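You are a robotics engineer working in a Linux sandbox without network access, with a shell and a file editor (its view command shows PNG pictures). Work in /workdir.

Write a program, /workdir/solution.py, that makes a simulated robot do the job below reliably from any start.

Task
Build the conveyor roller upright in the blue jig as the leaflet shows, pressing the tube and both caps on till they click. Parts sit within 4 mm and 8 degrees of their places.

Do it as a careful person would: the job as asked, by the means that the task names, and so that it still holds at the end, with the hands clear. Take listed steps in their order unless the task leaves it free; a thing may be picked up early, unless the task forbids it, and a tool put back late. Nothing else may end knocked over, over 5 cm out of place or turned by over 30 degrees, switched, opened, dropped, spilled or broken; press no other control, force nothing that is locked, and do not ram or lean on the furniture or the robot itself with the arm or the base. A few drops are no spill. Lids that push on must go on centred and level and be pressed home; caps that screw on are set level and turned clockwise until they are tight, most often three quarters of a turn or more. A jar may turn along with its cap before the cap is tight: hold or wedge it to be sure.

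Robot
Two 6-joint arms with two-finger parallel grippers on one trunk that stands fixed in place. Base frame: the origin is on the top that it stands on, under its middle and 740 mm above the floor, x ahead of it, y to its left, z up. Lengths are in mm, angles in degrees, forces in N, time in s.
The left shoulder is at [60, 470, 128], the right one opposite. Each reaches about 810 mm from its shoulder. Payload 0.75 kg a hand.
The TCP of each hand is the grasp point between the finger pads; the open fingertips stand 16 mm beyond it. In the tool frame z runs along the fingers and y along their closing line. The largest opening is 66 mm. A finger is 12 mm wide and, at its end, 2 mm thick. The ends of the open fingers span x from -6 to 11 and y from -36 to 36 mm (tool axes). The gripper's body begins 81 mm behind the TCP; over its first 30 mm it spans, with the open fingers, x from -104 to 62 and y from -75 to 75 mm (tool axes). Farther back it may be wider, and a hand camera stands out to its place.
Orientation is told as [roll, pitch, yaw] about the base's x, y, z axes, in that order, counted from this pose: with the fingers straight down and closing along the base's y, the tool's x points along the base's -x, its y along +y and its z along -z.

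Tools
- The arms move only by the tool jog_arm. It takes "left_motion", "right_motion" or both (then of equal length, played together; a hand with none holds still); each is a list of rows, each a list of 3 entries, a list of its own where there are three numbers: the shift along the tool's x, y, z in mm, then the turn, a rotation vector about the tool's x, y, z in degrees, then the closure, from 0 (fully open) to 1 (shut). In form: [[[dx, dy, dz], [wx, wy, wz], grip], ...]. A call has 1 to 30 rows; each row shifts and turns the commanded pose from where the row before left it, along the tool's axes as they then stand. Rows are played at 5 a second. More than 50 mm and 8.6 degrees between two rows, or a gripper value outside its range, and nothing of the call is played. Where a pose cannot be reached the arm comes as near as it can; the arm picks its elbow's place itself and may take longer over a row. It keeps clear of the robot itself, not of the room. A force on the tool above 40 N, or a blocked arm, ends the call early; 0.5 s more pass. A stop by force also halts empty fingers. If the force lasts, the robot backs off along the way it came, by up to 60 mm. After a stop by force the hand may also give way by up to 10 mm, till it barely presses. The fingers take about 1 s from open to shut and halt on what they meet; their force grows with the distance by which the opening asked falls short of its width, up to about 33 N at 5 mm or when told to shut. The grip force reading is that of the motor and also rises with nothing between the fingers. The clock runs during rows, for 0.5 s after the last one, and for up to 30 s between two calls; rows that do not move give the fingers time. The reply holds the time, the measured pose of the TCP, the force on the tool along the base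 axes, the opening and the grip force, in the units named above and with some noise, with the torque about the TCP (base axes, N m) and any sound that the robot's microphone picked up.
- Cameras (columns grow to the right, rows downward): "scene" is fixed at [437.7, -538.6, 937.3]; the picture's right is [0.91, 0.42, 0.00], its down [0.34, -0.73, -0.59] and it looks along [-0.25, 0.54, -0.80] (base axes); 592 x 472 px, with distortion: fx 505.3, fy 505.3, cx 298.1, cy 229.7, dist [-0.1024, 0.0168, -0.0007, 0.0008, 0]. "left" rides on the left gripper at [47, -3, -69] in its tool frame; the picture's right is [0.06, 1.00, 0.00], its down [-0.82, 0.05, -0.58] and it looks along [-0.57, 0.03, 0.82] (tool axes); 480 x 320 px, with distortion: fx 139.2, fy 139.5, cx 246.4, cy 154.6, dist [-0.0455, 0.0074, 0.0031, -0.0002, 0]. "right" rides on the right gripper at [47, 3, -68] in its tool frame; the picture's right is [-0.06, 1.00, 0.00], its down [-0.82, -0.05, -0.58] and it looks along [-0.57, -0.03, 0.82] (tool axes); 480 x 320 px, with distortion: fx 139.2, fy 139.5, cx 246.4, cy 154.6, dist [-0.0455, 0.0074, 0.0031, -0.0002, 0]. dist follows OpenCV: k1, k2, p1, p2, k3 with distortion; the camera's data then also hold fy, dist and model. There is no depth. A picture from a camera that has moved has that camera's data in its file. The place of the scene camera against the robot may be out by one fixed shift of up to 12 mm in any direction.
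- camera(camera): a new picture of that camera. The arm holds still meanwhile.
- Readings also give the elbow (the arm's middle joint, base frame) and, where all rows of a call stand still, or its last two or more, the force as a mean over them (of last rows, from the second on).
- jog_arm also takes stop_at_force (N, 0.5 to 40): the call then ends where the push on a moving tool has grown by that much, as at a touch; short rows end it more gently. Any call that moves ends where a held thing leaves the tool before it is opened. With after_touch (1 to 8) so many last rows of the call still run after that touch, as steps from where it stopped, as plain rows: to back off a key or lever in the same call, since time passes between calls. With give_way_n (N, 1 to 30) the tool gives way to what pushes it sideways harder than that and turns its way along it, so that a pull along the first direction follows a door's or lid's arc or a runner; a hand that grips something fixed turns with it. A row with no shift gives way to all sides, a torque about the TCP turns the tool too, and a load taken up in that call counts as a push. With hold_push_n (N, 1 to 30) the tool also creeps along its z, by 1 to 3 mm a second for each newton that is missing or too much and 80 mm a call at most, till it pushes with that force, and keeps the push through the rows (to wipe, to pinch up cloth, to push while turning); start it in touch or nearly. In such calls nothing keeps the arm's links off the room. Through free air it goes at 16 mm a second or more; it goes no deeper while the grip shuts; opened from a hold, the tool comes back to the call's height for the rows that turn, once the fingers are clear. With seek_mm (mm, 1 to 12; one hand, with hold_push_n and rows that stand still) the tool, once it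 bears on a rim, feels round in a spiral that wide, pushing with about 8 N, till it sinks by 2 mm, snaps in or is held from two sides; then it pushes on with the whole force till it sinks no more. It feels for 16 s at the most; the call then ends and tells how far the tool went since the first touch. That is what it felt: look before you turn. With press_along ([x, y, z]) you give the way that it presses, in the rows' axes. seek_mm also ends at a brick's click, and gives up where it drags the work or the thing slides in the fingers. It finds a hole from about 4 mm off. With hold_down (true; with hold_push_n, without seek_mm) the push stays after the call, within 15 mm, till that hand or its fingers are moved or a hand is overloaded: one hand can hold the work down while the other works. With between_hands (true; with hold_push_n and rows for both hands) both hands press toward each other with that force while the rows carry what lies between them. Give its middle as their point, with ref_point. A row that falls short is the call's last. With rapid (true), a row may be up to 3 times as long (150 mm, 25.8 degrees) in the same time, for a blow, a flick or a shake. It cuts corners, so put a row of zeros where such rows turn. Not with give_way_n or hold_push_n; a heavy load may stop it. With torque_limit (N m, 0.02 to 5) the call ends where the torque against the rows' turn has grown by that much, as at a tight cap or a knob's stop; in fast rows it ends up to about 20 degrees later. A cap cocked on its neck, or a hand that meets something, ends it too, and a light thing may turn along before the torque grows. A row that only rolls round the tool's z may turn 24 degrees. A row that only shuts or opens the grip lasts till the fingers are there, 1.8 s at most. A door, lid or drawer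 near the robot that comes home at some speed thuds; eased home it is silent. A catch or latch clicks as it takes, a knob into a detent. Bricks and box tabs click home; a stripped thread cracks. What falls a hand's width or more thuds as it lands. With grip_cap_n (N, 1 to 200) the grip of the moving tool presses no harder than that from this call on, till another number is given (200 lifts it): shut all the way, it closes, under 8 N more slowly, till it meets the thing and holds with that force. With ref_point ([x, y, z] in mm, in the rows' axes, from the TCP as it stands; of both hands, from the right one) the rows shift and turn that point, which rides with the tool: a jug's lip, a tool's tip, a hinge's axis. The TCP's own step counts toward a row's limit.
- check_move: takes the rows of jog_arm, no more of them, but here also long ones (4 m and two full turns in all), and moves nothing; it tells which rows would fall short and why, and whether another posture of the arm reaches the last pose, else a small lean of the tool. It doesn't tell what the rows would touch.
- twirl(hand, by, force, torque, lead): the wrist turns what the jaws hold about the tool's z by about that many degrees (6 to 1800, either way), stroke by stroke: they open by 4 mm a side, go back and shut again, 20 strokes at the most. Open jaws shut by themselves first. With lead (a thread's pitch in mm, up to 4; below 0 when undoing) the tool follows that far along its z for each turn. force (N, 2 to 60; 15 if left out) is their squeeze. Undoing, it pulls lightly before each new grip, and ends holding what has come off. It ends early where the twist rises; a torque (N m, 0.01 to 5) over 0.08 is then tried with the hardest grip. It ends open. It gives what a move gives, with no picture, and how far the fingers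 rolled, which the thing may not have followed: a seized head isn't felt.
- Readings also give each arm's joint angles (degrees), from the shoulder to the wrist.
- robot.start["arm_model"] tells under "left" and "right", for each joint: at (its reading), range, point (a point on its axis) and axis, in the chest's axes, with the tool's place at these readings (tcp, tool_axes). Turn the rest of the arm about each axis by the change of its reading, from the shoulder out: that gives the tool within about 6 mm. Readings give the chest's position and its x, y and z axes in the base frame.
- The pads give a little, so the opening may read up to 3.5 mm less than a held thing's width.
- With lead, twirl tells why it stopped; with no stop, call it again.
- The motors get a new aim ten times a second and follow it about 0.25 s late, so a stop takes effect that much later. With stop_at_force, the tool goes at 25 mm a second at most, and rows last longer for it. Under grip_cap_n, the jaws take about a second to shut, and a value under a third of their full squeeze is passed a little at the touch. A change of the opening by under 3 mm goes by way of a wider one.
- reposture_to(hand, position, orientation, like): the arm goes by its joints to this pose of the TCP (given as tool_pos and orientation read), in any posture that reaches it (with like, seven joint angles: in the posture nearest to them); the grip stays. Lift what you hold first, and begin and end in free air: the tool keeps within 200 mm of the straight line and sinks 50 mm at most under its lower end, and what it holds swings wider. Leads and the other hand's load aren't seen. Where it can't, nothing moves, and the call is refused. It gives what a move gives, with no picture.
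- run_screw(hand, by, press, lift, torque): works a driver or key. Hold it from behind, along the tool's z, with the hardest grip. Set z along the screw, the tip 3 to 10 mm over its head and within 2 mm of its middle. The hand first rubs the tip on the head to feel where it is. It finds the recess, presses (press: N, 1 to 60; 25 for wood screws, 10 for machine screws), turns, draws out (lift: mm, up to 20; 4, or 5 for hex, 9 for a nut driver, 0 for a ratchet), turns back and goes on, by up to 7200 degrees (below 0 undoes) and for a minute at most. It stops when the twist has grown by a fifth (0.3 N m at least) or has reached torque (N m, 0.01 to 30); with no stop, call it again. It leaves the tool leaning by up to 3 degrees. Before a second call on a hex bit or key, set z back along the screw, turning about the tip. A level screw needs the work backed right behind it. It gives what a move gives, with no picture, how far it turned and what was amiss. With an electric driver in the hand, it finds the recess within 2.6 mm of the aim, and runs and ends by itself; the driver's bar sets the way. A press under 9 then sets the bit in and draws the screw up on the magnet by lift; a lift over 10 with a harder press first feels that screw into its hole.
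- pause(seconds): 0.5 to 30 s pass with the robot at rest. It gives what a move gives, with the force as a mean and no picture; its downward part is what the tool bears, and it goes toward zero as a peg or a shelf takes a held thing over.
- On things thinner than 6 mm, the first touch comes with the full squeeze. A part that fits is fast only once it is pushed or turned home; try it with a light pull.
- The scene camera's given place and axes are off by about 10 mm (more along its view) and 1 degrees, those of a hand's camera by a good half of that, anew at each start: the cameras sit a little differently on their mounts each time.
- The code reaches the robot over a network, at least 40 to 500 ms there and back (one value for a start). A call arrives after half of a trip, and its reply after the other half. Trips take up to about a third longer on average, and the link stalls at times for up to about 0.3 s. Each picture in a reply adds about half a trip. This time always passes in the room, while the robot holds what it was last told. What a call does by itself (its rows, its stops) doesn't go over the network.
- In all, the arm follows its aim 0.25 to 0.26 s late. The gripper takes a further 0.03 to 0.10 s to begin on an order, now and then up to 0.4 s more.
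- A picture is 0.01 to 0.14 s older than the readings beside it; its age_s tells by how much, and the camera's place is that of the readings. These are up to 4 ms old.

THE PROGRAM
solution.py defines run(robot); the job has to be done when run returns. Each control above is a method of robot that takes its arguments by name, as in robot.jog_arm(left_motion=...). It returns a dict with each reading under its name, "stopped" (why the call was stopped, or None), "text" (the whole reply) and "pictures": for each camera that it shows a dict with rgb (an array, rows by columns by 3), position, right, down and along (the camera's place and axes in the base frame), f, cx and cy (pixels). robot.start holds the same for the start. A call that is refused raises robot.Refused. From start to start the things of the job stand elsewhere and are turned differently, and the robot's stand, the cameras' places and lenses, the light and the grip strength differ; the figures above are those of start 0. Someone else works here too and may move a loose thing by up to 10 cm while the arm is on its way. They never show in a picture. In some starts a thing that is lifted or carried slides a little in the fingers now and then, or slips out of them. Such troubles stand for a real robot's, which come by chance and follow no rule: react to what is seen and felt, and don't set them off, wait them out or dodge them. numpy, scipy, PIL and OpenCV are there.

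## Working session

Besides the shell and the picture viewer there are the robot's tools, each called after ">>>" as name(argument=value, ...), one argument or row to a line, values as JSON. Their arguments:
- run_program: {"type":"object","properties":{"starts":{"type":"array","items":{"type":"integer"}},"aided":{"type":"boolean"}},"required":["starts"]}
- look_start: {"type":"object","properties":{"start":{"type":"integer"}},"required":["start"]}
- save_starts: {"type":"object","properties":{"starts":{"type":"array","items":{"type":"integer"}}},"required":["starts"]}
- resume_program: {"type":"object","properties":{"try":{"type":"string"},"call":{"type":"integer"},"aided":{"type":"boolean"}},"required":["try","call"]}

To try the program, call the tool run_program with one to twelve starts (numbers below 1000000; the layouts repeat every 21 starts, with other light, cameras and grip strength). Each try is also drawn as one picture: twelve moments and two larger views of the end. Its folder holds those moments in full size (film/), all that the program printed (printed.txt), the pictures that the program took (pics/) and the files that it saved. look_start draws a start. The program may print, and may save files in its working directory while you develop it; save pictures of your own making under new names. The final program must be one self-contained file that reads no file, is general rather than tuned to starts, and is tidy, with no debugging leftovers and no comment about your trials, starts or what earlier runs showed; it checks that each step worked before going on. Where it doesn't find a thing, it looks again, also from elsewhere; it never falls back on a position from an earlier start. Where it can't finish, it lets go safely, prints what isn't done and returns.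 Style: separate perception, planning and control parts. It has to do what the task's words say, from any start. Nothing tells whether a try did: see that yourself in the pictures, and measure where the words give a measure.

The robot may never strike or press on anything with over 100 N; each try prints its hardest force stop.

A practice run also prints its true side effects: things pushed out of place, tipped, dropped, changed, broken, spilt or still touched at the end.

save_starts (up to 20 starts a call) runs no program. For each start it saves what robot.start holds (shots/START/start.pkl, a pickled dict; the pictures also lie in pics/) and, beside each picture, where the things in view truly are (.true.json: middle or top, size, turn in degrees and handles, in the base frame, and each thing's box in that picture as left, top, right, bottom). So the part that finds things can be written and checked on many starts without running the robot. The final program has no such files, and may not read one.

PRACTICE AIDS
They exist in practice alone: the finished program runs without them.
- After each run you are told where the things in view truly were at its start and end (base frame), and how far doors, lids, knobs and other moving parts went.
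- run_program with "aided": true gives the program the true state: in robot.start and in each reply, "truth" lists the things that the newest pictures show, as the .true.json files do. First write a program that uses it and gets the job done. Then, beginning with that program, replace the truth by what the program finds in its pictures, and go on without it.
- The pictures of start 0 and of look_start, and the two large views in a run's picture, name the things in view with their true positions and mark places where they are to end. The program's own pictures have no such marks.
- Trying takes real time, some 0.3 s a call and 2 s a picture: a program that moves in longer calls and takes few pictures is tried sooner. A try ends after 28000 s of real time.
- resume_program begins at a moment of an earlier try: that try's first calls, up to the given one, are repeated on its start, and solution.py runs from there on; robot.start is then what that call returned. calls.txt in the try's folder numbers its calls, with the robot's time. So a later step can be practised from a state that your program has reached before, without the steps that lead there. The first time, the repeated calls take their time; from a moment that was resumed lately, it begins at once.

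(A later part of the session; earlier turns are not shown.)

```bash
cd /workdir/dev; cat src/35_spot.py src/37_survey.py
```

```text
# ---------------------------------------------------------------------------------------------
# Perception: spotting things on the bench by their colour and silhouette
# ---------------------------------------------------------------------------------------------

WITHIN_REACH = vec([-130, -520], [760, 1000])
WORK_AREA = vec([-130, -440], [700, 600])      # beyond it stand the things of other jobs
AROUND = np.array([[np.cos(a), np.sin(a)] for a in np.radians(np.arange(0, 360, 30))])


def ramp(x, zero, one):
    return np.clip((x - zero) / (one - zero), 0, 1)


def colour_classes(rgb, seen):
    """How well each pixel fits each class; colours are judged against the green of the bench."""
    logs = cv2.GaussianBlur(np.log(rgb.astype(np.float32) + 6), (0, 0), 0.5)

    def tones(values):
        return values[..., 0] - values[..., 1], values[..., 2] - values[..., 1], values.mean(-1)

    red, blue, light = tones(logs)
    green = (red + blue < -0.18) & (red < -0.02) & (light > 3.9)
    red, blue, light = tones(logs - (np.median(logs[green], 0) if green.sum() > 200 else vec(4.83, 5.0, 4.83)))
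    neutral = ramp(red, 0.07, 0.12) * ramp(red, 0.38, 0.28) * ramp(blue - red, 0.18, 0.1) * ramp(blue - red, -0.3, -0.2)
    classes = np.zeros((DARK + 1,) + light.shape, np.float32)
    classes[SEEN] = 1
    classes[BENCH] = ramp(red, 0.13, 0.08) * ramp(abs(blue), 0.19, 0.13) * ramp(light, -1.0, -0.65)
    classes[OTHER] = 1 - classes[BENCH]
    classes[BLUE] = ramp(blue - red, 0.1, 0.2) * ramp(blue, 0.14, 0.22)
    classes[YELLOW] = ramp(red, 0.05, 0.15) * ramp(blue, -0.12, -0.3)
    classes[RED] = ramp(red, 0.4, 0.6) * ramp(blue, -0.3, -0.15)
    classes[WHITE] = neutral * ramp(light, -0.3, 0.0) * ramp(blue - red, 0.0, -0.05)
    classes[PAPER] = cv2.morphologyEx(classes[WHITE], cv2.MORPH_CLOSE, np.ones((17, 17))) * classes[OTHER]
    classes[GREY] = neutral * ramp(light, 0.2, 0.0) * ramp(light, -1.2, -0.9)
    classes[BLACK] = ramp(light, -0.65, -0.95)
    classes[DARK] = np.maximum(neutral * ramp(light, 0.2, 0.0), ramp(light, -0.4, -0.7) * ramp(red, 0.6, 0.4))
    return np.pad(classes * seen, ((0, 0), (1, 1), (1, 1)))


class Colours:
    """A picture's colour classes, leaving out what the given bodies (shape, pose) hide."""

    def __init__(self, view, hiders=()):
        self.view = view
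        columns, rows = np.meshgrid(np.arange(1.5, view.size[0], 4), np.arange(1.5, view.size[1], 4))
        rays = view.rays(np.stack([columns, rows], -1).reshape(-1, 2)) @ view.camera.R.T
        points = view.camera.p + rays * (view.camera.p[2] / np.maximum(-rays[:, 2:], 0.2))
        seen = np.ones(len(points), bool)
        for shape, pose in hiders:
            seen &= ~shape.hides(pose.local(points), pose.local(view.camera.p), 3.0)
        seen = cv2.resize(seen.reshape(rows.shape).astype(np.float32), view.rgb.shape[1::-1])
        self.classes = colour_classes(view.rgb, seen)

    def pixels(self, points):
        return self.view.project(self.view.camera.local(points))

    def at(self, pixels, colour):
        index = np.clip(pixels + 1.5, 0, self.view.size + 1).astype(int)
        return self.classes[colour, index[..., 1], index[..., 0]]

    def match(self, shape, attitude, places):
        """For the shape in that attitude at each of the places: the shares of it that are in sight, and of its colour."""
        points, normals, colours = shape.skin
        pixels = self.pixels(places[:, None] + attitude.apply(points))
        area = (unit(self.view.camera.p - places - attitude.p) @ attitude.R @ normals.T).clip(min=0)
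        seen = (area * self.at(pixels, SEEN)).sum(1) + 1e-6
        return seen / area.sum(1), (area * self.at(pixels, colours)).sum(1) / seen

    def likeness(self, shape, attitude, places):
        """From 0 to 1: how much the picture looks as if the shape lay in that attitude at each of the places."""
        in_sight, within = self.match(shape, attitude, places)
        hull = self.pixels(places[:, None] + attitude.apply(shape.hull))
        corners = np.take_along_axis(hull, (hull @ AROUND.T).argmax(1)[..., None], 1)
        sides = np.roll(corners, -1, 1) - corners
        length = np.linalg.norm(sides, axis=-1) + 1e-6
        margin = 1.2 + 0.025 * np.ptp(corners, axis=1).min(1)[:, None, None]
        rim = corners + margin * sides[..., ::-1] * vec(1, -1) / length[..., None]
        rim = np.stack([rim + share * sides for share in (0.2, 0.5, 0.8)])
        free = (length * self.at(rim, BENCH)).sum((0, 2))
        foreign = (length * (self.at(rim, OTHER) - self.at(rim, shape.colour))).sum((0, 2))
        around = (free + 0.5 * np.minimum(foreign, free)) / ((length * self.at(rim, SEEN)).sum((0, 2)) + 1e-6)
        return within * around * ramp(in_sight, 0.5, 0.9)

    def spot(self, shape, attitudes, allowed, most=2):
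        """The likeliest sightings of the shape among the places that `allowed` passes, best first."""
        step = max(shape.radius / 2.5, 4.0)
        places = np.stack(np.meshgrid(*(np.arange(a, b, step) for a, b in WITHIN_REACH.T), [0.0]), -1).reshape(-1, 3)
        probes = self.pixels(places[:, None] + circle(0.8 * shape.radius, shape.radius / 2, 5)[0])
        places = places[self.at(probes, shape.colour).max(1) > 0.5]
        places = places[allowed(places)]
        if not len(places):
            return []
        scores = np.array([self.likeness(shape, attitude, places) for attitude in attitudes])
        sightings = []
        while len(sightings) < most and scores.max() > 0.2:
            k, i = np.unravel_index(scores.argmax(), scores.shape)
            near = places[i] + level_grid(step, step, step / 4)
            fine = self.likeness(shape, attitudes[k], near)
            place = near[fine > fine.max() - 0.02].mean(0)
            sight = place - self.view.camera.p
            sightings.append(Sighting(attitudes[k].shifted(place), place, fine.max(), 0.025 * (sight @ sight) / -sight[2]))
            scores[:, np.linalg.norm(places - place, axis=1) < 50] = 0
        return sightings


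Sighting = namedtuple("Sighting", "pose place score error")


def standing(yaws=(0,)):
    return [Pose(R=turn(yaw * UP)) for yaw in yaws]


def lying(shape, yaws, tilts):
    return [shape.resting(swivel(yaw, tilt)) for yaw in yaws for tilt in tilts]


def possible_attitudes(shape):
    """The ways in which a part that has fallen may have come to rest."""
    if shape is SPINDLE:
        return lying(shape, range(0, 180, 3), shape.tilts)
    if shape is TUBE:
        return standing() + lying(shape, range(0, 180, 15), shape.tilts)
    return standing() + lying(shape, range(0, 360, 30), shape.tilts) + [shape.flipped(Pose())]


def agreed(sightings):
    """The sighting that most of the others bear out, moved to their mean place, with their summed merit."""
    best = None
    for one in sightings:
        group = [s for s in sightings if norm(s.place - one.place) < 15 + 1.5 * max(s.error, one.error)]
        merit = sum(s.score ** 3 for s in group)
        weights = [s.score ** 3 / s.error ** 2 for s in group]
        lead, place = group[int(np.argmax(weights))], np.average([s.place for s in group], 0, weights)
        if best is None or merit > best.score:
            best = Sighting(lead.pose.shifted(place - lead.place), place, merit, lead.error)
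    return best


def spot_leaflet(pictures):
    """The pose of the leaflet that fits all the pictures (as Colours) best, and how well it fits."""
    def fit(yaw, places, count, gap):
        across, upward = np.linspace(-0.9, 0.9, count + 1), np.linspace(0.08, 0.92, count)
        inner, outer = (np.vstack([LEAFLET.on_face(vec(-1, 1) * (1 + out / 210), upward),
                                   LEAFLET.on_face(across, [-out / 300, 1 + out / 300])]) for out in (-gap, gap))
        R, total = turn(yaw * UP), 0
        for picture in pictures:
            facing = (picture.view.camera.p - places - R @ LEAFLET.FOOT) @ (R @ LEAFLET.NORMAL) > 0
            face, within, beyond = (picture.pixels(places[:, None] + points @ R.T)
                                    for points in (LEAFLET.on_face(across, upward), inner, outer))
            border = picture.at(within, PAPER) * (picture.at(beyond, SEEN) + picture.at(beyond, BENCH) - 2 * picture.at(beyond, PAPER))
            total = total + facing * (border.mean(1) + (0.3 * picture.at(face, WHITE) - picture.at(face, BENCH)).mean(1))
        return total.max(), yaw, places[total.argmax()]

    everywhere = level_grid(600, 400, 40) + vec(100, 0, 0)
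    best = max((fit(yaw, everywhere, 3, 35) for yaw in range(0, 360, 12)), key=lambda f: f[0])
    for half in (100, 50, 25):
        places = best[2] + level_grid(half, half, half / 5)
        best = max((fit(best[1] + k * half / 25, places, 8, half / 4) for k in range(-4, 5)), key=lambda f: f[0])
    return Pose(best[2], turn(best[1] * UP)), best[0]


# ---------------------------------------------------------------------------------------------
# Perception: what stands where on the bench
# ---------------------------------------------------------------------------------------------

SURE = 0.5        # likeness from which a sighting is believed
PLAIN = 0.75      # and from which there is no need to look further


def colours_of(view, hiders=()):
    return Colours(view, list(hiders) + ([(view.fingers, view.tool)] if view.eye else []))


def off_the_robot(places):
    x, y = places[:, 0], places[:, 1]
    return (np.hypot(x, y) > 50) & (np.hypot(np.maximum(x - 60, 0), abs(y) - 470) > 110)


def in_work_area(places):
    return off_the_robot(places) & ((places[:, :2] > WORK_AREA[0]) & (places[:, :2] < WORK_AREA[1])).all(1)


def attitudes_of(shape):
    return standing({JIG: range(0, 90, 10), HOLDER: range(0, 180, 30)}.get(shape, (0,)))


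def adjust(views, sightings):
    """Corrects the cameras and the hands' skews so that the views agree; returns the place of each shape.

    `sightings` lists for each shape (index of the view, sighting).
    """
    eyes = list(dict.fromkeys(view.eye for view in views))
    spread = np.hstack([[4, 4, 3, 3, 3, 3] if eye else [10, 10, 10, 0.7, 0.7, 0.7] for eye in eyes] + [0.3] * 3 * len(views))
    heights = [shape.plate[2] if shape.plate else shape.height / 2 for shape in sightings]
    rays = [(k, i, unit(views[i].camera.local(s.place + heights[k] * UP)), s.score)
            for k, group in enumerate(sightings.values()) for i, s in group]

    def parts_of(x):
        shared, own, places = np.split(x, [6 * len(eyes), len(spread)])
        return dict(zip(eyes, shared.reshape(-1, 6))), own.reshape(-1, 3), places.reshape(-1, 2)

    def cameras(shared, own):
        for view, wobble in zip(views, own):
            change = Pose(shared[view.eye][:3], turn(shared[view.eye][3:] + wobble))
            yield view.tool @ change @ view.eye.mount if view.eye else view.camera @ change

    def misfit(x):
        shared, own, places = parts_of(x)
        poses = list(cameras(shared, own))
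        off = np.array([(unit(poses[i].local([*places[k], heights[k]])) - ray) * score / 0.006 for k, i, ray, score in rays])
        return np.r_[(off / (1 + (off * off).sum(1, keepdims=True) / 4) ** 0.25).ravel(), x[:len(spread)] / spread]

    guess = [np.mean([s.place[:2] for _, s in group], 0) for group in sightings.values()]
    shared, own, places = parts_of(least_squares(misfit, np.hstack([0 * spread] + guess), max_nfev=15).x)
    for view, camera in zip(views, list(cameras(shared, own))):
        view.camera = camera
    for eye in filter(None, eyes):
        eye.skew = eye.skew @ Pose(R=turn(shared[eye][3:]))
    return {shape: vec(*place, 0) for shape, place in zip(sightings, places)}


def spot_all(pictures):
    """The poses of the jig, the holder and the standing parts that the pictures (as Colours) show, by shape."""
    sightings, poses = {}, {}
    for shape in [JIG, HOLDER] + [part.shape for part in PARTS[1:]]:
        seen = [(i, s) for i, picture in enumerate(pictures) for s in picture.spot(shape, attitudes_of(shape), in_work_area)]
        best = agreed([s._replace(error=2 * s.error) for _, s in seen])
        group = [(i, s) for i, s in seen if s.score > 0.9 * SURE and norm(s.place - best.place) < 25 + 3 * s.error]
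        if group:
            sightings[shape], poses[shape] = group, best.pose
    places = adjust([picture.view for picture in pictures], sightings) if sightings else {}
    return {shape: Pose(place, poses[shape].R) for shape, place in places.items()}


def spot_near(picture, shape, attitudes, place, within, taken=(), least=SURE):
    """The best sighting within that distance of the place and not on the `taken` bodies, if it can be believed."""
    def allowed(places):
        near = np.linalg.norm((places - place)[:, :2], axis=1) < within
        return near & off_the_robot(places) & (gap_to(places + 10 * UP, taken) > 0)

    return next((s for s in picture.spot(shape, attitudes, allowed, most=1) if s.score > least), None)


def spot_lost(picture, shape, taken, mirages):
    """Sightings of the shape in any attitude, with bench around it, other than on the `taken` bodies and at the `mirages`."""
    def allowed(places):
        fresh = np.all([np.linalg.norm((places - mirage)[:, :2], axis=1) > 25 for mirage in mirages], 0)
        around = picture.pixels(places[:, None] + circle(shape.radius + 22, 0, 12)[0])
        on_bench = picture.at(around, BENCH).sum(1) > 0.4 * picture.at(around, SEEN).sum(1) + 0.5
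        return fresh & on_bench & off_the_robot(places) & (gap_to(places + 15 * UP, taken) > 0)

    return [s for s in picture.spot(shape, possible_attitudes(shape), allowed) if s.score > 0.8 * SURE]


def thread_contrast(picture, pose):
    """How plainly a lying spindle shows the dark band of its thread, between tip and shaft, near the foot of that pose."""
    along, across = np.meshgrid(np.arange(-30.0, 56), np.arange(-3.0, 4))
    points = pose.p + along[..., None] * pose.axis + across[..., None] * np.cross(UP, pose.axis)
    light = sample(picture.view.tones, picture.pixels(points)).mean(-1).max(0)
    return max(min(light[k:k + 3].max(), light[k + 19:k + 25].mean()) - light[k + 6:k + 15].mean() for k in range(60))


def recognise_spindle(pictures, place):
    """The pose of the spindle that lies near that place, its foot at the threaded end, or None."""
    sightings = [(picture, spot_near(picture, SPINDLE, possible_attitudes(SPINDLE), place, 45, least=PLAIN)) for picture in pictures]
    ends = [(thread_contrast(picture, pose), pose) for picture, sighting in sightings if sighting
            for pose in (sighting.pose, SPINDLE.flipped(sighting.pose))]
    return max(ends, key=lambda end: end[0])[1] if ends else None


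def recognise(pictures, shape, place):
    """The pose of a part near that place, in the attitude whose outline fits one hand's pictures best, or None."""
    if shape is SPINDLE:
        return recognise_spindle(pictures, place)
    best, pose = 0, None
    for attitude in possible_attitudes(shape):
        sighting = spot_near(pictures[0], shape, [attitude], place, 45, least=0.6 * SURE)
        if sighting:
            target = Target(copy(pictures[0].view.eye), [(shape, sighting.pose)], 4)
            fits = [target.fit for picture in pictures if target.update(picture.view)]
            merit = sum(fit.merit for fit in fits)
            if merit > best and max(fit.share for fit in fits) > 0.52:
                best, pose = merit, target.base
    return pose


def shows_colour(view, shape, pose):
    """Whether the picture has the shape's colours where it is supposed to be."""
    view.eye.place(view)
    return colours_of(view).match(shape, Pose(R=pose.R), pose.p[None])[1][0] > 0.55
```

```bash
cd /workdir/dev; cat src/33_track.py src/40_plan.py
```

```text
# ---------------------------------------------------------------------------------------------
# Perception: measuring things against the hand
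# ---------------------------------------------------------------------------------------------

WELL_SEEN = 0.42      # share of an outline that has to lie on edges


def covariance_of(*spreads):
    return np.diag(np.hstack(spreads) ** 2.0)


def best_fit(scene, fitted, usual, wide):
    """The fit within the usual covariance, unless that is poor and one within the wide one is clearly better."""
    fit = Fit(scene, fitted, usual).solve()
    if wide is None or fit.share > 0.68:
        return fit
    other = Fit(scene, fitted, wide).solve()
    return other if other.merit > fit.merit + max(0.08 * fit.shown.sum(), 9) else fit


class Eye:
    """A hand's camera: where it sits on the gripper (`mount`), and how that is turned against its readings (`skew`)."""

    def __init__(self, picture, reading):
        self.nominal = self.mount = reading.inverse() @ View(picture).camera
        self.skew = Pose()
        self.skews = []              # as measured in other postures

    def forget_posture(self):
        """Goes back to the skew that is usual for this hand."""
        self.skews = self.skews + [rotvec(self.skew.R)]
        self.skew = Pose(R=turn(np.median(self.skews, 0)))

    def view(self, picture, opening):
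        view = View(picture)
        view.eye, view.reading, view.fingers = self, view.camera @ self.nominal.inverse(), Fingers(opening)
        self.place(view)
        return view

    def place(self, view):
        view.tool = view.reading @ self.skew
        view.camera = view.tool @ self.mount

    def calibrate(self, views):
        """Finds the mount from the fingers in the pictures. Returns whether they showed well."""
        def mount(depth, x):
            return self.nominal @ Pose(x[:3] + vec(0, 0, depth), turn(x[3:]))

        def fit(depth):
            return Fit(lambda x: [(view, mount(depth, x), [(view.fingers, Pose())]) for view in views], 1,
                       covariance_of(5, 5, 2, [0.4] * 3)).solve(strong=50.0)

        fits = {depth: fit(depth) for depth in range(-24, 25, 4)}
        depth = max(fits, key=lambda depth: fits[depth].merit)
        self.mount = mount(depth, fits[depth].x)
        for view in views:
            self.place(view)
        return fits[depth].share > 0.8


class Target:
    """Bodies that stand one on the other, followed from picture to picture as one arm's readings place them.

    Unknown are their common shift and yaw, the skew of the hand, and the lean and the rise of each body.
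    """

    def __init__(self, eye, bodies, spread):
        eye.forget_posture()
        self.eye, self.bodies = eye, [bodies[0]]
        self.last = self.fit = None      # the reading and the fit of the last picture taken in
        self.covariance = covariance_of(spread, spread, 4, 6, 1.4, 1.4, 1.0, 0.05, 0.05, 0.05)
        for body in bodies[1:]:
            self.add(body)

    def add(self, body, lean=0.6, rise=0.3):
        self.bodies = self.bodies + [body]
        self.covariance = block_diag(self.covariance, covariance_of(lean, lean, rise))

    def remove_last(self):
        self.bodies, self.covariance = self.bodies[:-1], self.covariance[:-3, :-3]

    @property
    def base(self):
        return self.bodies[0][1]

    @property
    def last_pose(self):
        return self.bodies[-1][1]

    @property
    def last_shape(self):
        return self.bodies[-1][0]

    def pose_of(self, shape):
        return dict(self.bodies)[shape]

    def gate_of(self, shape):
        return self.pose_of(shape).apply(shape.gate * UP)

    def placed(self, x):
        pivot = self.bodies[0][0].middle(self.base)
        return [(shape, pose.turned(vec(*own[:2], x[3] * (k == 0)), pivot).shifted(x[:3] + own[2] * UP))
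                for k, ((shape, pose), own) in enumerate(zip(self.bodies, x[7:].reshape(-1, 3)))]

    def drift(self, reading):
        """What the readings' errors may have changed by since the last picture."""
        step = Pose() if self.last is None else self.last.inverse() @ reading
        way = norm(step.p) + 3 * norm(rotvec(step.R))
        return covariance_of([0.2 + 0.015 * way] * 3, 0, [0.08 + 0.004 * way] * 3, [0] * 3 * len(self.bodies))

    def update(self, view, load=None, key=None):
        """Takes in a picture, if the bodies show well in it and the `key` shape among them. Returns whether they did."""
        in_hand = [(view.fingers, Pose())] + ([(load.part.shape, load.pose)] if load else [])

        def skew(x):
            return self.eye.skew @ Pose(R=turn(x[4:7]))

        def scene(x):
            tool = view.reading @ skew(x)
            return [(view, tool @ self.eye.mount, self.placed(x) + [(shape, tool @ pose) for shape, pose in in_hand])]

        covariance = self.covariance + self.drift(view.reading)
        doubt = covariance_of(5, 5, 4, 5, 2, 2, 0, [0] * 3 * len(self.bodies))
        fit = best_fit(scene, len(self.bodies), covariance, covariance + doubt if key else None)
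        keys = [k for k, (shape, _) in enumerate(self.bodies) if shape is key]
        if fit.share < WELL_SEEN or (fit.support[keys] < 0.75 * WELL_SEEN).any():
            return False
        self.bodies, self.eye.skew = self.placed(fit.x), skew(fit.x)
        self.covariance, self.last, self.fit = fit.covariance, view.reading, fit
        return True


class Load:
    """A part in the fingers, with its pose in the tool frame."""

    SLIDE = 11.0       # mm between the guesses at how far it has slid
    SWIVEL = 15.0      # degrees between the guesses at how far it has turned between the pads

    def __init__(self, part, pose):
        self.part, self.pose = part, pose

    @property
    def points(self):
        return self.pose.apply(self.part.shape.hull)

    @property
    def slant(self):
        return float(slant_of(self.pose.axis, np.eye(3)))

    def update(self, view):
        """Measures how the part sits now, for it may have slid or swivelled. Returns whether it showed well."""
        def measure(slide, swivelled):
            def pose(x):
                return self.pose.shifted(-slide * self.pose.axis).turned(x[3:] + vec(0, swivelled, 0), PADS).shifted(x[:3])

            fit = best_fit(lambda x: [(view, view.eye.mount, [(self.part.shape, pose(x)), (view.fingers, Pose())])], 1,
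                           covariance_of(1.5, 0.6, 2, 1.2, 2, 1.2), None if slide else covariance_of(5, 0.8, 7, 2, 8, 2))
            return fit.merit - 4 * (slide > 0), fit.share, pose(fit.x)

        spare = self.part.shape.height - self.pose.local(PADS)[2]
        slides = [(slide, 0) for slide in np.arange(0, max(spare, 1), self.SLIDE)]
        swivels = [(0, k * self.SWIVEL) for k in (-4, -3, -2, -1, 1, 2, 3, 4)]
        for guesses, least in ((slides, WELL_SEEN), (swivels, 1.3 * WELL_SEEN)):
            _, share, pose = max((measure(*guess) for guess in guesses), key=lambda option: option[0])
            if share >= least:
                self.pose = pose
                return True
        return False


# ---------------------------------------------------------------------------------------------
# Planning: what stands where, how to grip, and which way to go
# ---------------------------------------------------------------------------------------------

MAST = [(vec(0, 0, 0), vec(0, 0, 20), 45), (vec(0, 0, 20), vec(-4, 0, 90), 36),
        (vec(0, 0, 80), vec(-105, 0, 400), 23), (vec(-105, 0, 400), vec(-150, 0, 720), 26)]
BASE_BOXES = [(vec(-120, y, 30), vec(0, y, 30), 55) for y in (-470, 470)]
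ARM_BASE = Shape([(110, 0, 16), (72, 16, 150)], DARK)
GRIPPER = np.array([(x, y, -97, 16) for x in (-88, -54, -20, 14, 46) for y in (-59, -30, 0, 30, 59)
                    if abs(y) < 40 or -30 < x < 30]
                   + [(46, 0, -78, 22), (-80, 0, -125, 34), (0, 0, -125, 45), (0, 0, -165, 40)], float)
FINGER = vec([4, 2, 11, 6], [2, 4, -1, 9], [1, 8, -16, 12], [0, 14, -33, 16], [-2, 20, -53, 21], [-2, 20, -72, 23])
YAWS = np.arange(-165.0, 181, 15)
SLANTS = np.arange(-180.0, 180, 5)
MOUNTABLE = (SLANTS >= -40) & (SLANTS <= 60)
HANGING = 170.0      # where a fallen spindle is gripped, so that it swings upright as it is lifted
DETOUR = 6.0         # the cost of putting a part down and gripping it again
APPROACH = 24.0      # how far above its first gate a part is brought up


class Cell:
    """What is known about the things on the bench."""

    def __init__(self):
        self.jig = self.holder = self.leaflet = None
        self.loose = {}              # part: its pose, for the parts that lie about
        self.mounted = []            # the parts that are home in the jig

    def stack(self, jig=None):
        jig = jig or self.jig
        return [(JIG, jig)] + [(part.shape, jig.shifted(part.seat * UP)) for part in self.mounted]

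    def surroundings(self, without=None):
        """All bodies (shape, pose) other than the stack and the part left out."""
        bodies = [(HOLDER, self.holder), (LEAFLET, self.leaflet)]
        bodies += [(part.shape, pose) for part, pose in self.loose.items() if part != without]
        return [body for body in bodies if body[1] is not None]


def rod_distance(points, a, b):
    share = np.clip((points - a) @ (b - a) / ((b - a) @ (b - a)), 0, 1)
    return np.linalg.norm(points - a - share[..., None] * (b - a), axis=-1)


def gap_to(points, bodies, rods=()):
    """How far the points are from the nearest of the bodies and rods (end, end, radius)."""
    gaps = [shape.distance(pose.local(points)) for shape, pose in bodies]
    gaps += [rod_distance(points, a, b) - radius for a, b, radius in rods]
    return np.min(gaps, 0) if gaps else np.full(points.shape[:-1], np.inf)


def slant_of(axis, R):
    """The lean that a hand with axes R would need, for a part gripped with that axis to stand upright."""
    return np.degrees(np.arctan2(-R[..., 0] @ axis, -R[..., 2] @ axis))


def tip_depth(lean):
    """How far the fingertips reach below the pads."""
    lean = np.radians(np.minimum(abs(lean), 60))
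    return 7 * np.cos(lean) + 5 * np.sin(lean)


def gripping(part, pose, yaw, lean, along=None):
    """The stance(s) in which the part is gripped when it has that pose, so far `along` its axis.

    Unless told, a part that stands is gripped for mounting, and one that has fallen is gripped for turning it over.
    """
    yaw, lean = np.broadcast_arrays(yaw, lean)
    if along is None:
        along = part.tips + tip_depth(lean) if pose.stands else HANGING if part.shape is SPINDLE else part.shape.height / 2
    pads = pose.p + (along + 0 * lean)[..., None] * pose.axis
    pads[..., 2] = np.maximum(pads[..., 2], part.shape.bottom(pose) + tip_depth(lean) + 1.5)
    return np.concatenate([pads - hand_axes(yaw, lean) @ PADS, yaw[..., None], lean[..., None]], -1)


def raised(stance, by):
    return stance + np.multiply.outer(by, vec(0, 0, 1, 0, 0)).reshape(np.shape(by) + (1,) * (stance.ndim - 1) + (5,))


def wide_for(part):
    """The opening with which the fingers go past the part."""
    return min(2 * part.shape.radius + 22, MAX_OPENING)


def hover_rise(part, pose):
    """How far above the grip the hand takes its first look."""
    return 75.0 + max(part.shape.height - part.tips - 16, 0) * pose.stands


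def clear_rise(part, pose):
    """How far above the grip the fingertips are just clear of the part."""
    shape = part.shape
    return 9.0 + (shape.height - part.tips if pose.stands else shape.middle(pose)[2] - shape.bottom(pose) + 8)


def yaw_for(pose, yaw):
    """The yaw nearest to the given one at which the fingers close across a part with that pose."""
    return yaw + wrap(2 * (azimuth(pose.axis) - yaw)) / 2 if pose.lies else yaw


def peep_shift(part, yaw, lean):
    """The level shift of the hand that lets its camera see past a held part to what lies under it."""
    if part.shape is SPINDLE:      # its shiny foot only shows well against the jig's plate
        far = np.interp(lean, (-20, 0, 30), (34, 28, 17))
    else:
        far = part.shape.radius + np.interp(lean, (-50, 0, 15, 30), (54, 14, 14, -10))
    return swivel(yaw, 0)[..., 0] * np.asarray(far)[..., None]


def lowest_foot(part, slant):
    """How low the hand can take the part's foot: to its seat, or till the spindle nears the palm."""
    return np.maximum(part.seat, SPINDLE_TOP - 80 - part.tips - tip_depth(slant))


def repetition(stances, tried):
    """The cost of being like stances that didn't work before."""
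    gaps = (stances - earlier for earlier in tried)
    return sum(4 * np.exp(-(np.linalg.norm(gap[..., :2], axis=-1) / 50) ** 2 - (wrap(gap[..., 3]) / 30) ** 2
                          - (gap[..., 4] / 15) ** 2) for gap in gaps)


class Planner:
    """Judges stances and ways for one arm.

    `skew` is how its hand truly stands against its readings; `rods` stand for the other arm;
    `slack` scales what is kept in reserve from the joints' limits and from things.
    """

    def __init__(self, side, kin, skew, rods, cell, slack=1.0):
        self.side, self.kin, self.skew, self.cell, self.slack = side, kin, skew, cell, slack
        self.rods = MAST + BASE_BOXES + rods
        self.bases = [(ARM_BASE, Pose(kin.shoulder * vec(1, side, 0))) for side in (-1, 1)]

    def assess(self, stances, opening, bodies, straddled=(), load=None):
        """Joint angles and least clearance at the stances.

        The fingers may be close to the `straddled` bodies. `load` holds points of a held part, in the tool frame.
        """
        tool = pose_of(stances)
        q = self.kin.joints(tool @ self.skew.inverse())
        elbow, wrist, _ = self.kin.links(q)
        forearm = wrist[..., None, :] + np.linspace(0, 1, 7)[:, None] * (elbow - wrist)[..., None, :]
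        spheres = np.vstack([GRIPPER] + [(FINGER + vec(0, opening / 2, 0, 0)) * vec(1, side, 1, 1) for side in (-1, 1)]
                            + ([] if load is None else [np.c_[load, 0 * load[:, 0]]]))
        centres = tool.p[..., None, :] + spheres[:, :3] @ np.swapaxes(tool.R, -1, -2)
        gripper = centres[..., :len(GRIPPER), :]
        gaps = [gap_to(centres, list(bodies) + self.bases, self.rods) - spheres[:, 3],
                3 * (gap_to(gripper, straddled) - GRIPPER[:, 3]) + 4, gripper[..., 2] - GRIPPER[:, 3],
                gap_to(forearm, list(bodies) + list(straddled), self.rods) - 32]
        return q, np.concatenate(gaps, -1).min(-1)

    def strain(self, q, gap):
        """The cost of being near the joints' limits and near things."""
        margin = self.kin.margin(q)
        return (np.maximum(14 - margin, 0) / 4) ** 2 + (np.maximum(35 - gap, 0) / 7) ** 2

    def cost(self, stances, opening, bodies, straddled=()):
        """The cost of going through the stances (first index), infinite where that can't be done."""
        q, gap = self.assess(stances, opening, bodies, straddled)
        _, _, _, yaw, lean = np.moveaxis(self.kin.polar(stances[0]), -1, 0)
        ease = (yaw / 70) ** 2 + (lean / np.where(lean > 0, 17, 10)) ** 2 + (yaw * lean / 1200) ** 2
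        possible = ((self.kin.margin(q) > 4 * self.slack) & (gap > 6 * self.slack)).all(0) & (np.ptp(q, axis=0).max(-1) < 100)
        return np.where(possible, self.strain(q, gap).max(0) + ease, np.inf)

    def holds(self, part, pose, slants=SLANTS, along=None, tried=()):
        """For each slant, the best stance for taking the part up or putting it down in that pose, and its cost."""
        yaws = azimuth(pose.axis) + vec(0, 180) if pose.lies else YAWS
        leans = wrap(slants[:, None] - slant_of(UP if part.shape is SPINDLE else pose.axis, hand_axes(yaws, 0)))
        stances, costs = gripping(part, pose, yaws, leans, along), np.full(leans.shape, np.inf)
        usable = (leans > -52) & (leans < 62)
        if usable.any():
            rises = vec(0, 0.3, 1, 2.6 if part.shape is SPINDLE and pose.lies else 0.6) * hover_rise(part, pose)
            costs[usable] = self.cost(raised(stances[usable], rises), wide_for(part),
                                      self.cell.surroundings(part) + self.cell.stack(), [(part.shape, pose)])
        costs += repetition(stances, tried)
        return stances[np.arange(len(slants)), costs.argmin(1)], costs.min(1)

    def viewpoints(self, part, place, tried=()):
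        """Two stances for a close look at a part near that place, from above and from further back, and their cost."""
        yaw, lean = (a.ravel() for a in np.meshgrid(YAWS, np.arange(-10.0, 31, 10)))
        height = 75 + np.clip(part.shape.height, 45, 100)
        stances = np.array([np.c_[place + height * UP - (back + 2 * lean[:, None]) * swivel(yaw, 0)[..., 0], yaw, lean]
                            for back in (0, 50)])
        costs = self.cost(stances, MAX_OPENING, self.cell.surroundings(part) + self.cell.stack()) + repetition(stances[0], tried)
        return stances[:, costs.argmin()], costs.min()

    def mounts(self, part, slants, tried=()):
        """For each slant, the best yaw for putting the part on the stack, and its cost."""
        slants = np.asarray(slants, float)[:, None]
        above = gripping(part, self.cell.jig.shifted((part.entry + APPROACH) * UP), YAWS, slants)
        peeping, lowest, leaving = above.copy(), above.copy(), above.copy()
        peeping[..., :3] += peep_shift(part, YAWS, slants)
        lowest[..., 2] += lowest_foot(part, slants) - part.entry - APPROACH
        leaving[..., 2] = OVER_STACK
        costs = self.cost(np.stack([above, peeping, (above + lowest) / 2, lowest, leaving]), wide_for(part),
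                          self.cell.surroundings(part), self.cell.stack()) + repetition(above, tried)
        return YAWS[costs.argmin(1)], np.where(abs(slants[:, 0]) < 80, costs.min(1), np.inf)

    def headroom(self, stance, opening, load=None):
        """How far the hand can go straight up from the stance."""
        rises = np.arange(0.0, 300, 5)
        bodies = [body for body in self.cell.surroundings() if body[0] is LEAFLET]
        q, gap = self.assess(raised(stance, rises), opening, bodies, load=load)
        margin = self.kin.margin(q)
        return rises[np.cumprod((margin > min(2, margin[0] - 1)) & (gap > min(10, gap[0] - 2))).sum() - 1]

    def route(self, start, goal, opening, bodies, load=None):
        """Legs (arrays of stances) from one stance to another that keep clear of things, or None."""
        ends = self.kin.polar(np.array([start, goal]))
        ways = []
        for height in (0, 130, 190, 250, 300, 340):
            for radius in (900, 500, 430, 360, 290):
                vias = ends.clip(max=vec(radius, 999, 999, 999, 999), min=vec(0, -999, height, -999, -999))
                ways += [[ends[0], *vias, ends[1]], [ends[0], *vias * vec(1, 1, 1, 0, 0) + vec(0, 0, 0, 0, 10), ends[1]]]
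        ways = np.unique(ways, axis=0)
        counts = (8, 22, 8)
        paths = self.kin.stance(np.concatenate(
            [np.linspace(ways[:, k], ways[:, k + 1], count, axis=1) for k, count in enumerate(counts)], 1))
        q, gap = self.assess(paths, opening, bodies, load=load)
        steps = np.diff(paths, axis=1)
        level = np.linalg.norm(steps[..., :2], axis=-1)
        length = np.hypot(level, steps[..., 2]) + 1.5 * abs(steps[..., 3:]).sum(-1)
        # Loose parts may have been moved since they were seen, so level travel is better done above them all.
        ceiling = max([0] + [shape.height for shape, _ in bodies if shape in (PULLEY, TUBE, BEARING_CAP)]) + 25
        under = 16 if load is None else max(load[:, 2].max(), 16)
        low = ramp(paths[:, 1:, 2] - under, ceiling, ceiling - 50)
        cost = (length * (1 + 1.5 * self.strain(q, gap)[:, 1:]) + 2 * level * low).sum(1)
        margin = self.kin.margin(q)
        safe = ((gap.min(1) > np.minimum(12, gap[:, [0, -1]].min(1) - 2))
                & (margin.min(1) > np.minimum(1, margin[:, [0, -1]].min(1) - 1))
                & (abs(np.diff(q, axis=1)).max((1, 2)) < 50))
        if not safe.any():
            return None
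        best = paths[np.where(safe, cost, np.inf).argmin()]
        return [leg for leg in np.split(best, np.cumsum(counts)[:-1]) if abs(leg[-1] - leg[0]).max() > 0.5]


# A move takes a part, gripped as if it had `pose`, either `direct` to the stack or to a rest on the bench.
Move = namedtuple("Move", "cost side pose stance direct")
# A rest is a pose on the bench, with the costs of holding the part there (by side and slant) and of going on from there.
Rest = namedtuple("Rest", "pose holds onward")


def free_places(cell, part, near, on_bench):
    """Some roomy places on the bench, well apart, for setting the part down."""
    places = level_grid(200, 360, 20) + vec(220, 0, 0)
    bases = [(ARM_BASE, Pose([60, side * 470, 0])) for side in (-1, 1)]
    room = np.minimum(*(gap_to(places + z * UP, cell.surroundings(part) + cell.stack() + bases, MAST) for z in (5, 100)))
    merit = np.minimum(room, 90) - 0.1 * np.linalg.norm(places - cell.jig.p, axis=1) - 0.1 * np.linalg.norm(places - near, axis=1)
    merit[(room < max(part.shape.radius, part.shape.height / 2) + 22) | ~on_bench(places)] = -np.inf
    while np.isfinite(merit.max()):
        place = places[merit.argmax()]
        merit[np.linalg.norm(places - place, axis=1) < 70] = -np.inf
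        yield place


def mount_costs(planners, part):
    """By side and slant, the cost of putting the part on the stack."""
    costs = np.full((len(planners), len(SLANTS)), np.inf)
    costs[:, MOUNTABLE] = [planner.mounts(part, SLANTS[MOUNTABLE])[1] for planner in planners]
    return costs


def rest_costs(rests):
    """By side and slant, the cost of going on by way of the best of the rests."""
    return np.min([rest.holds + rest.onward for rest in rests], 0) if rests else np.inf


def rests_for(planners, part, near, on_bench):
    """The rests for a part: standing, from where it goes to the stack, and lying, from where it is stood up."""
    def holds(pose, along=None):
        return np.array([planner.holds(part, pose, along=along)[1] for planner in planners])

    def rests(attitudes, onward):
        for pose in (attitude.shifted(place) for place in places for attitude in attitudes):
            yield Rest(pose, holds(pose, part.shape.height / 2), DETOUR + min((holds(pose) + onward).min(), 500))

    places = list(islice(free_places(planners[0].cell, part, near, on_bench), 7))
    upright = list(rests(standing(), mount_costs(planners, part)))
    return upright + list(rests(lying(part.shape, range(0, 360, 30), part.shape.tilts[:1]), rest_costs(upright)))


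def next_move(planners, part, on_bench, tried=()):
    """The next move for a loose part: straight to the stack if that goes well, else by way of the bench."""
    def moves(onward, direct):
        for held in (pose, part.shape.flipped(pose)) if part.reversible and pose.lies else (pose,):
            stances, costs = zip(*(planner.holds(part, held, tried=tried) for planner in planners))
            costs = np.array(costs) + onward
            side, slant = np.unravel_index(costs.argmin(), costs.shape)
            yield Move(costs[side, slant], planners[side].side, held, stances[side][slant], direct)

    pose = planners[0].cell.loose[part]
    options = list(moves(mount_costs(planners, part) if pose.stands or part.shape is SPINDLE else np.inf, True))
    if options[0].cost > 10 and part.shape is not SPINDLE:
        options += moves(rest_costs(rests_for(planners, part, pose.p, on_bench)), False)
    best = min(options, key=lambda move: move.cost)
    return best if np.isfinite(best.cost) else None
```

```bash
cd /workdir/dev; cat src/50_arm.py src/60_hand.py
```

```text
# ---------------------------------------------------------------------------------------------
# Control: moving an arm with soft, sticky joints
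# ---------------------------------------------------------------------------------------------

class Mishap(Exception):
    """A step didn't work out."""


class Link:
    """Calls the robot, and counts the latches that are heard to snap shut and to pop open."""

    def __init__(self, robot):
        self.robot, self.start = robot, robot.start
        self.snaps = self.pops = 0

    def call(self, tool, **arguments):
        try:
            reply = getattr(self.robot, tool)(**arguments)
        except self.robot.Refused as refusal:
            raise Mishap(f"the robot refused: {refusal}") from None
        heard = str(reply.get("heard"))
        self.snaps += heard.count("snap") + heard.count("click")
        self.pops += heard.count("pop")
        return reply

    def picture(self, camera):
        return self.call("camera", camera=camera)["pictures"][camera]


class Friction:
    """Belief about each joint's dead band: its middle (reading minus command) and its half width.

    Outside the band a joint follows its command; inside, it only creeps toward the middle.
    """

    USUAL = vec(0.2, 1.0, 0.6, 0.2, 0.35, 0.3)
    CREEP = vec(0.16, 0.06, 0.14, 0.22, 0.2, 0.2)      # share of the way per second
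    WANDER = vec(1.0, 3.0, 2.0, 1.0, 1.5, 1.0)         # how much a change of posture shifts the middle
    STILL = vec(0.02, 0.05, 0.05, 0.05, 0.05, 0.1)     # errors that are let be

    def __init__(self):
        self.middles = np.arange(-4, 4.01, 0.04)[None, None, :]
        scales = np.exp(np.linspace(-0.8, 0.8, 11))
        self.widths = self.USUAL[:, None, None] * scales[None, :, None]
        self.width_prior = np.exp(-0.5 * (np.log(scales) / 0.3) ** 2)[None, :, None]
        self.reset(0.3)

    def reset(self, spread):
        self.belief = np.tile(self.width_prior * np.exp(-0.5 * (self.middles / spread) ** 2), (6, 1, 1))
        self.belief /= self.belief.sum((1, 2), keepdims=True)

    def response(self, pull, seconds):
        held = np.clip(pull, -self.widths, self.widths)
        return pull - held * np.exp(-self.CREEP * seconds)[:, None, None]

    def learn(self, before, old_command, waited, command, after, travelled):
        """Takes in that the joints went from `before` to `after`, the tool having come `travelled` mm."""
        fresh = 1 - np.exp(-travelled / 400 - 0.01)
        for j in range(6):
            blurred = cv2.GaussianBlur(self.belief[j], (0, 1), (0.03 + 0.0008 * travelled * self.WANDER[j]) / 0.04, sigmaY=0.01)
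            self.belief[j] = (1 - fresh) * blurred + fresh * blurred.sum(0) * self.width_prior[0] / self.width_prior.sum()
        q = before[:, None, None]
        if travelled < 15:
            q = q + self.response(old_command[:, None, None] + self.middles - q, waited)
        q = q + self.response(command[:, None, None] + self.middles - q, 1.0)
        self.belief = self.belief / (1 + ((q - after[:, None, None]) / (0.16 if travelled < 15 else 0.3)) ** 2) ** 3 + 1e-12
        self.belief /= self.belief.sum((1, 2), keepdims=True)

    @property
    def middle(self):
        return (self.belief * self.middles).sum((1, 2))

    def command(self, goal, now, boldness):
        """Joint command that should bring the joints from `now` to `goal`."""
        width, way = (self.belief * self.widths).sum((1, 2)), goal - now
        lead = np.minimum(np.maximum(abs(way) - self.STILL, 0) * (1 / self.CREEP - 1), width * (1 - self.CREEP))
        return goal + np.sign(way) * lead * boldness - self.middle


class Arm:
    """Moves one arm to poses as its joints read them."""

    BEARING = 12.0      # N of upward force; friction alone reads less

    def __init__(self, link, side):
        self.link, self.side = link, side
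        self.reply = link.start
        self.kin = Kinematics(self.reply["arm_model"][side], vec(0, 0, self.reply["chest position"][2]))
        self.friction = Friction()
        self.sent = self.pose                # the pose last commanded
        self.closure = 0.0

    @property
    def pose(self):
        angles = self.reply[self.side + "_orientation"]
        return Pose(self.reply[self.side + "_tool_pos"],
                    Rotation.from_euler("xyz", angles, degrees=True).as_matrix() @ FINGERS_DOWN)

    @property
    def opening(self):
        return float(self.reply[self.side + "_gripper_width"])

    @property
    def push(self):
        """How hard the tool seems to press down."""
        return float(self.reply[self.side + "_contact_force"][2])

    def call(self, tool, **arguments):
        self.reply = self.link.call(tool, **arguments)
        return self.reply

    def play(self, poses, rest=0, **options):
        """Commands the poses, one a row. Returns why the arm stopped early, or None."""
        rows, last = [], self.sent
        for pose in poses:
            step = last.inverse() @ pose
            count = 1 + int(max(norm(step.p) / 48, norm(rotvec(step.R)) / 8.4))
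            step = Pose().toward(step, 1 / count)
            rows += [[step.p.tolist(), rotvec(step.R).tolist(), self.closure]] * count
            for _ in range(count):
                last = last @ step
        rows += [[[0, 0, 0], [0, 0, 0], self.closure]] * rest
        for first in range(0, len(rows), 30):
            stopped = self.call("jog_arm", **{self.side + "_motion": rows[first:first + 30]}, **options)["stopped"]
            if stopped:
                self.anchor()
                return stopped
        self.sent = last
        return None

    def anchor(self):
        """Sets the command to where the arm is, for the robot may have shifted it by itself."""
        self.sent = self.pose
        try:
            self.call("reposture_to", hand=self.side, position=self.reply[self.side + "_tool_pos"],
                      orientation=self.reply[self.side + "_orientation"], like=self.reply[self.side + "_joint angles"])
        except Mishap:
            self.friction.reset(1.0)

    def move(self, goals, speed=25.0, learn=True, boldness=1.0):
        """Goes through the poses in straight lines, at `speed` mm a row."""
        last, poses, travelled = self.pose, [], 0.0
        began, old_command = self.reply["time"], self.kin.joints(self.sent)
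        before = q = self.kin.joints(last)
        for goal in goals:
            length = max(norm(goal.p - last.p), norm(rotvec(last.R.T @ goal.R)) * speed / 6.0, 1e-6)
            count = int(np.ceil(length / speed))
            for i in range(count):
                before, q = q, self.kin.joints(last.toward(goal, (i + 1) / count))
                poses.append(self.kin.forward(self.friction.command(q, before, boldness)))
            last, travelled = goal, travelled + length
        stopped = self.play(poses)
        if learn and not stopped and self.push < self.BEARING:
            waited = max(self.reply["time"] - began - 0.2 * len(poses) - 0.9, 0)
            self.friction.learn(before, old_command, waited, self.kin.joints(self.sent), self.kin.joints(self.pose), travelled)
        return stopped

    def grip(self, opening):
        self.closure = float(np.clip(1 - opening / MAX_OPENING, 0, 1))
        return self.play([], rest=2)


# ---------------------------------------------------------------------------------------------
# Control: what one hand can do
# ---------------------------------------------------------------------------------------------

class Hand:
    """An arm with its camera. Its poses are true ones: the readings with the skew taken out."""

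    HELD_UP = 4.5       # mm behind its command, at which a sinking hand bears on something
    LIGHT = 3.0         # N of grip, in which the spindle swings but doesn't slide
    PRESSING = 25.0     # N, at which the fingers begin to slide on a part

    def __init__(self, link, side):
        self.link, self.arm = link, Arm(link, side)
        self.eye = Eye(link.start["pictures"][side], self.arm.pose)
        self.load = None
        self.snaps = 0               # that had been heard when the load was gripped

    @property
    def pose(self):
        return self.arm.pose @ self.eye.skew

    @property
    def foot(self):
        return self.pose.apply(self.load.pose.p)

    @property
    def bulk(self):
        return self.load.points if self.load else None

    @property
    def clicked(self):
        return self.link.snaps > self.snaps

    def look(self):
        return self.eye.view(self.link.picture(self.arm.side), self.arm.opening)

    def watch(self, target, key=None):
        """Measures the load and the target anew; with a `key` shape, that has to show well."""
        view = self.look()
        # Right over a hole, the hole's edge would be taken for the spindle's foot.
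        if self.load and (key or self.load.part.shape is not SPINDLE) and not self.load.update(view):
            self.check(self.arm.play([], rest=2))
            if key:
                raise Mishap(f"the {self.load.part.name} doesn't show in the fingers")
        if not target.update(view, self.load, key) and key:
            raise Mishap("the camera doesn't show what was expected")
        return view

    def check(self, stopped):
        if self.load and (stopped or self.arm.opening < self.load.part.width - 5):
            self.arm.play([], rest=5)
            if self.arm.opening < 4:
                name, self.load = self.load.part.name, None
                raise Mishap(f"the {name} left the fingers")
        if stopped:
            raise Mishap(f"the arm stopped: {stopped}")

    def go(self, *poses, **options):
        self.check(self.arm.move([pose @ self.eye.skew.inverse() for pose in poses], **options))

    def follow(self, legs):
        for leg in legs:
            stride = max(1, int(22 / (np.linalg.norm(np.diff(leg, axis=0) * vec(1, 1, 1, 4, 4), axis=1).max() + 1e-6)))
            self.go(*(pose_of(stance) for stance in leg[:0:-stride][::-1]))

    def settle(self, goal, aside, upward=4.0):
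        """Brings the load's foot, or else the pads, that near to where they are with the hand at the goal."""
        point = self.load.pose.p if self.load else PADS
        for boldness in 0.85 ** np.arange(6):
            miss = self.pose.apply(point) - goal.apply(point)
            near = norm(miss[:2]) < aside and abs(miss[2]) < upward and norm(rotvec(self.pose.R.T @ goal.R)) < 1.5
            if near or self.arm.push > self.arm.BEARING:
                return
            self.go(goal, speed=12.0, boldness=boldness)

    def relax(self):
        """Takes the strain off the joints, so that they neither creep nor press."""
        self.go(self.pose, learn=False)

    def rise(self, by, step=20.0):
        self.go(self.pose.shifted(by * UP), speed=step, learn=False)

    def lower(self, goal, step, learn=True):
        """Sinks straight to the goal, a step at a time. Returns False where something holds the hand up."""
        height = self.pose.p[2] - goal.p[2]
        for left in np.linspace(height, 0, max(int(np.ceil(height / step)), 1) + 1)[1:]:
            before = self.pose.p[2]
            self.go(goal.shifted(left * UP), learn=learn)
            behind, sunk = self.pose.p[2] - goal.p[2] - left, before - self.pose.p[2]
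            if behind > self.HELD_UP / (2 if self.arm.push > self.arm.BEARING else 1) and sunk < 0.6 * step:
                return False
        return True

    def open(self, opening):
        self.load = None
        self.check(self.arm.grip(opening))

    def grasp(self, part, target, yaw, lean):
        """Closes in on the part, one of the target's bodies, from above, looking again on the way, and grips it."""
        def grip():
            pose = target.pose_of(part.shape)
            return pose_of(gripping(part, pose, yaw_for(pose, yaw), lean))

        thin = part.shape is SPINDLE and target.last_pose.lies      # it shows poorly, and the bench has to be felt
        clear, key = clear_rise(part, target.pose_of(part.shape)) * UP, None if thin else target.last_shape
        self.go(grip().shifted(clear), speed=12.0)
        self.watch(target, key)
        self.settle(grip().shifted(clear), 2.5)
        if not self.lower(grip(), 10.0) and not thin:
            raise Mishap(f"the fingers can't get down to the {part.name}")
        self.watch(target, key)
        for _ in range(3):
            self.settle(grip(), 1.2, 1.2)
            self.relax()
            if self.pose.p[2] > grip().p[2] - 1.5:
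                break
        if thin:
            self.lower(self.pose.shifted(-12 * UP), 2.5, learn=False)
            self.relax()
        pose, self.snaps = self.pose.inverse() @ target.pose_of(part.shape), self.link.snaps
        self.check(self.arm.grip(0))
        widest = part.width if target.pose_of(part.shape).stands else 2 * part.shape.radius
        if not part.width - 5.3 < self.arm.opening < widest + 3.7:
            raise Mishap(f"the fingers missed the {part.name}")
        self.load = Load(part, pose.shifted(vec(0, -pose.apply(pose.local(PADS)[2] * UP)[1], 0)))

    def lift(self):
        """Lifts the load off the bench. The spindle is eased out of its holder, and goes high as it may have slid."""
        start, spindle = self.pose, self.load.part.shape is SPINDLE
        if spindle and (start @ self.load.pose).lies:
            self.swing_up()
        else:
            for height in (5, 10, 15, 20, 25, 30, 45, 95) if spindle else (8, 45):
                self.go(start.shifted(height * UP), speed=10.0)
        self.load.update(self.look())

    def swing_up(self):
        """Lifts a lying spindle by one end, in a grip so light that it swings upright."""
        try:
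            self.check(self.arm.play([], rest=5, grip_cap_n=self.LIGHT))
            self.go(self.pose.shifted((HANGING + 45) * UP), speed=10.0)
            self.check(self.arm.play([], rest=5))
        finally:
            self.arm.play([], rest=5, grip_cap_n=200)
        hanging = self.load.pose.turned(rotvec(swing(self.load.pose.axis, self.pose.R[2])), PADS)
        self.load.pose = hanging.shifted(Load.SLIDE * hanging.axis)      # slides are looked for downward only

    def holding(self, foot, yaw):
        """The pose in which the hand holds its load upright with its foot at that point."""
        R = hand_axes(yaw, self.load.slant)
        R = swing(R @ self.load.pose.axis, UP) @ R
        return Pose(foot - R @ self.load.pose.p, R)

    def peep(self, stack, yaw):
        """Looks past the load at the first gate, from close by."""
        part = self.load.part
        foot = stack.gate_of(part.gates[0]) + 20 * UP + peep_shift(part, yaw, self.load.slant)
        self.go(self.holding(foot, yaw), speed=12.0)
        self.watch(stack, part.gates[0])

    def depth_in(self, stack, gate):
        """How far past the gate the load is taken before it is pushed home."""
        return min(14.0, stack.gate_of(gate)[2] - stack.base.p[2] - self.load.part.seat - 5)

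    def is_through(self, stack, gate):
        way = stack.gate_of(gate) - self.foot
        return self.clicked or (way[2] > self.depth_in(stack, gate) - 3 and norm(way[:2]) < 12)

    def enter(self, stack, gate, yaw):
        """Sets the load over the gate by eye, and takes it down till it is in or is held up."""
        def over(height):
            return self.holding(stack.gate_of(gate) + height * UP, yaw)

        if gate is self.load.part.gates[0]:
            self.go(over(18), speed=10.0)
        elif not self.lower(over(13), 10.0):
            return
        self.watch(stack)
        if self.lower(over(6), 4.5):
            self.settle(over(5), 1.1)
            self.lower(over(-self.depth_in(stack, gate)), 3.5, learn=False)

    def feel_in(self):
        """Lets the load, which bears on a rim, feel for the way in."""
        self.relax()
        if not self.arm.play([], rest=3, hold_push_n=10, seek_mm=5, press_along=(-self.arm.sent.R[2]).tolist()):
            self.arm.anchor()
        self.check(None)

    def thread(self, stack, yaw):
        """Takes the load down through the gates that are still ahead of it."""
        part = self.load.part
        for gate in part.gates:
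            for attempt in range(3):
                if self.is_through(stack, gate):
                    break
                if attempt:
                    self.rise(stack.gate_of(gate)[2] + 20 - self.foot[2], 10.0)
                    if gate is part.gates[0]:
                        self.peep(stack, yaw)
                self.enter(stack, gate, yaw)
                if part.shape is not SPINDLE and not self.is_through(stack, gate):      # the spindle would only swivel
                    self.feel_in()
            if not self.is_through(stack, gate):
                raise Mishap(f"the {part.name} doesn't go on")

    def push_home(self, stack):
        """Takes the load down the stack to its seat, and presses it till it clicks if it is to.

        A harder or sideways push can pry an earlier latch open, so the push grows slowly and is kept in line.
        """
        part, start = self.load.part, self.pose
        depth = self.foot[2] - stack.base.p[2] - lowest_foot(part, self.load.slant)
        if depth > 10:
            self.lower(start.shifted((7 - depth) * UP), 10.0, learn=False)
        for _ in range(0 if part.shape is PULLEY else 30):
            way = start.p - self.pose.p
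            if self.clicked or way[2] > depth + 7 or self.arm.push > (self.PRESSING if part.clicks else self.arm.BEARING):
                return
            self.check(self.arm.play([self.arm.sent.shifted(vec(*0.6 * way[:2].clip(-2, 2), -1.5))]))

    def let_go(self, height):
        """Opens, and goes straight up till the hand is at that height."""
        opening = wide_for(self.load.part)
        self.relax()
        self.open(opening)
        self.rise(max(height - self.pose.p[2], 10), 15.0)
        self.arm.anchor()

    def set_down(self):
        """Lowers the load till the bench bears it, and lets go. Returns its pose."""
        part = self.load.part
        self.lower(self.pose.shifted((12 - part.shape.bottom(self.pose @ self.load.pose)) * UP), 10.0)
        self.lower(self.pose.shifted(-24 * UP), 3.5, learn=False)
        pose = self.pose @ self.load.pose
        self.let_go(self.pose.p[2] + hover_rise(part, pose))
        return part.shape.grounded(pose)
```

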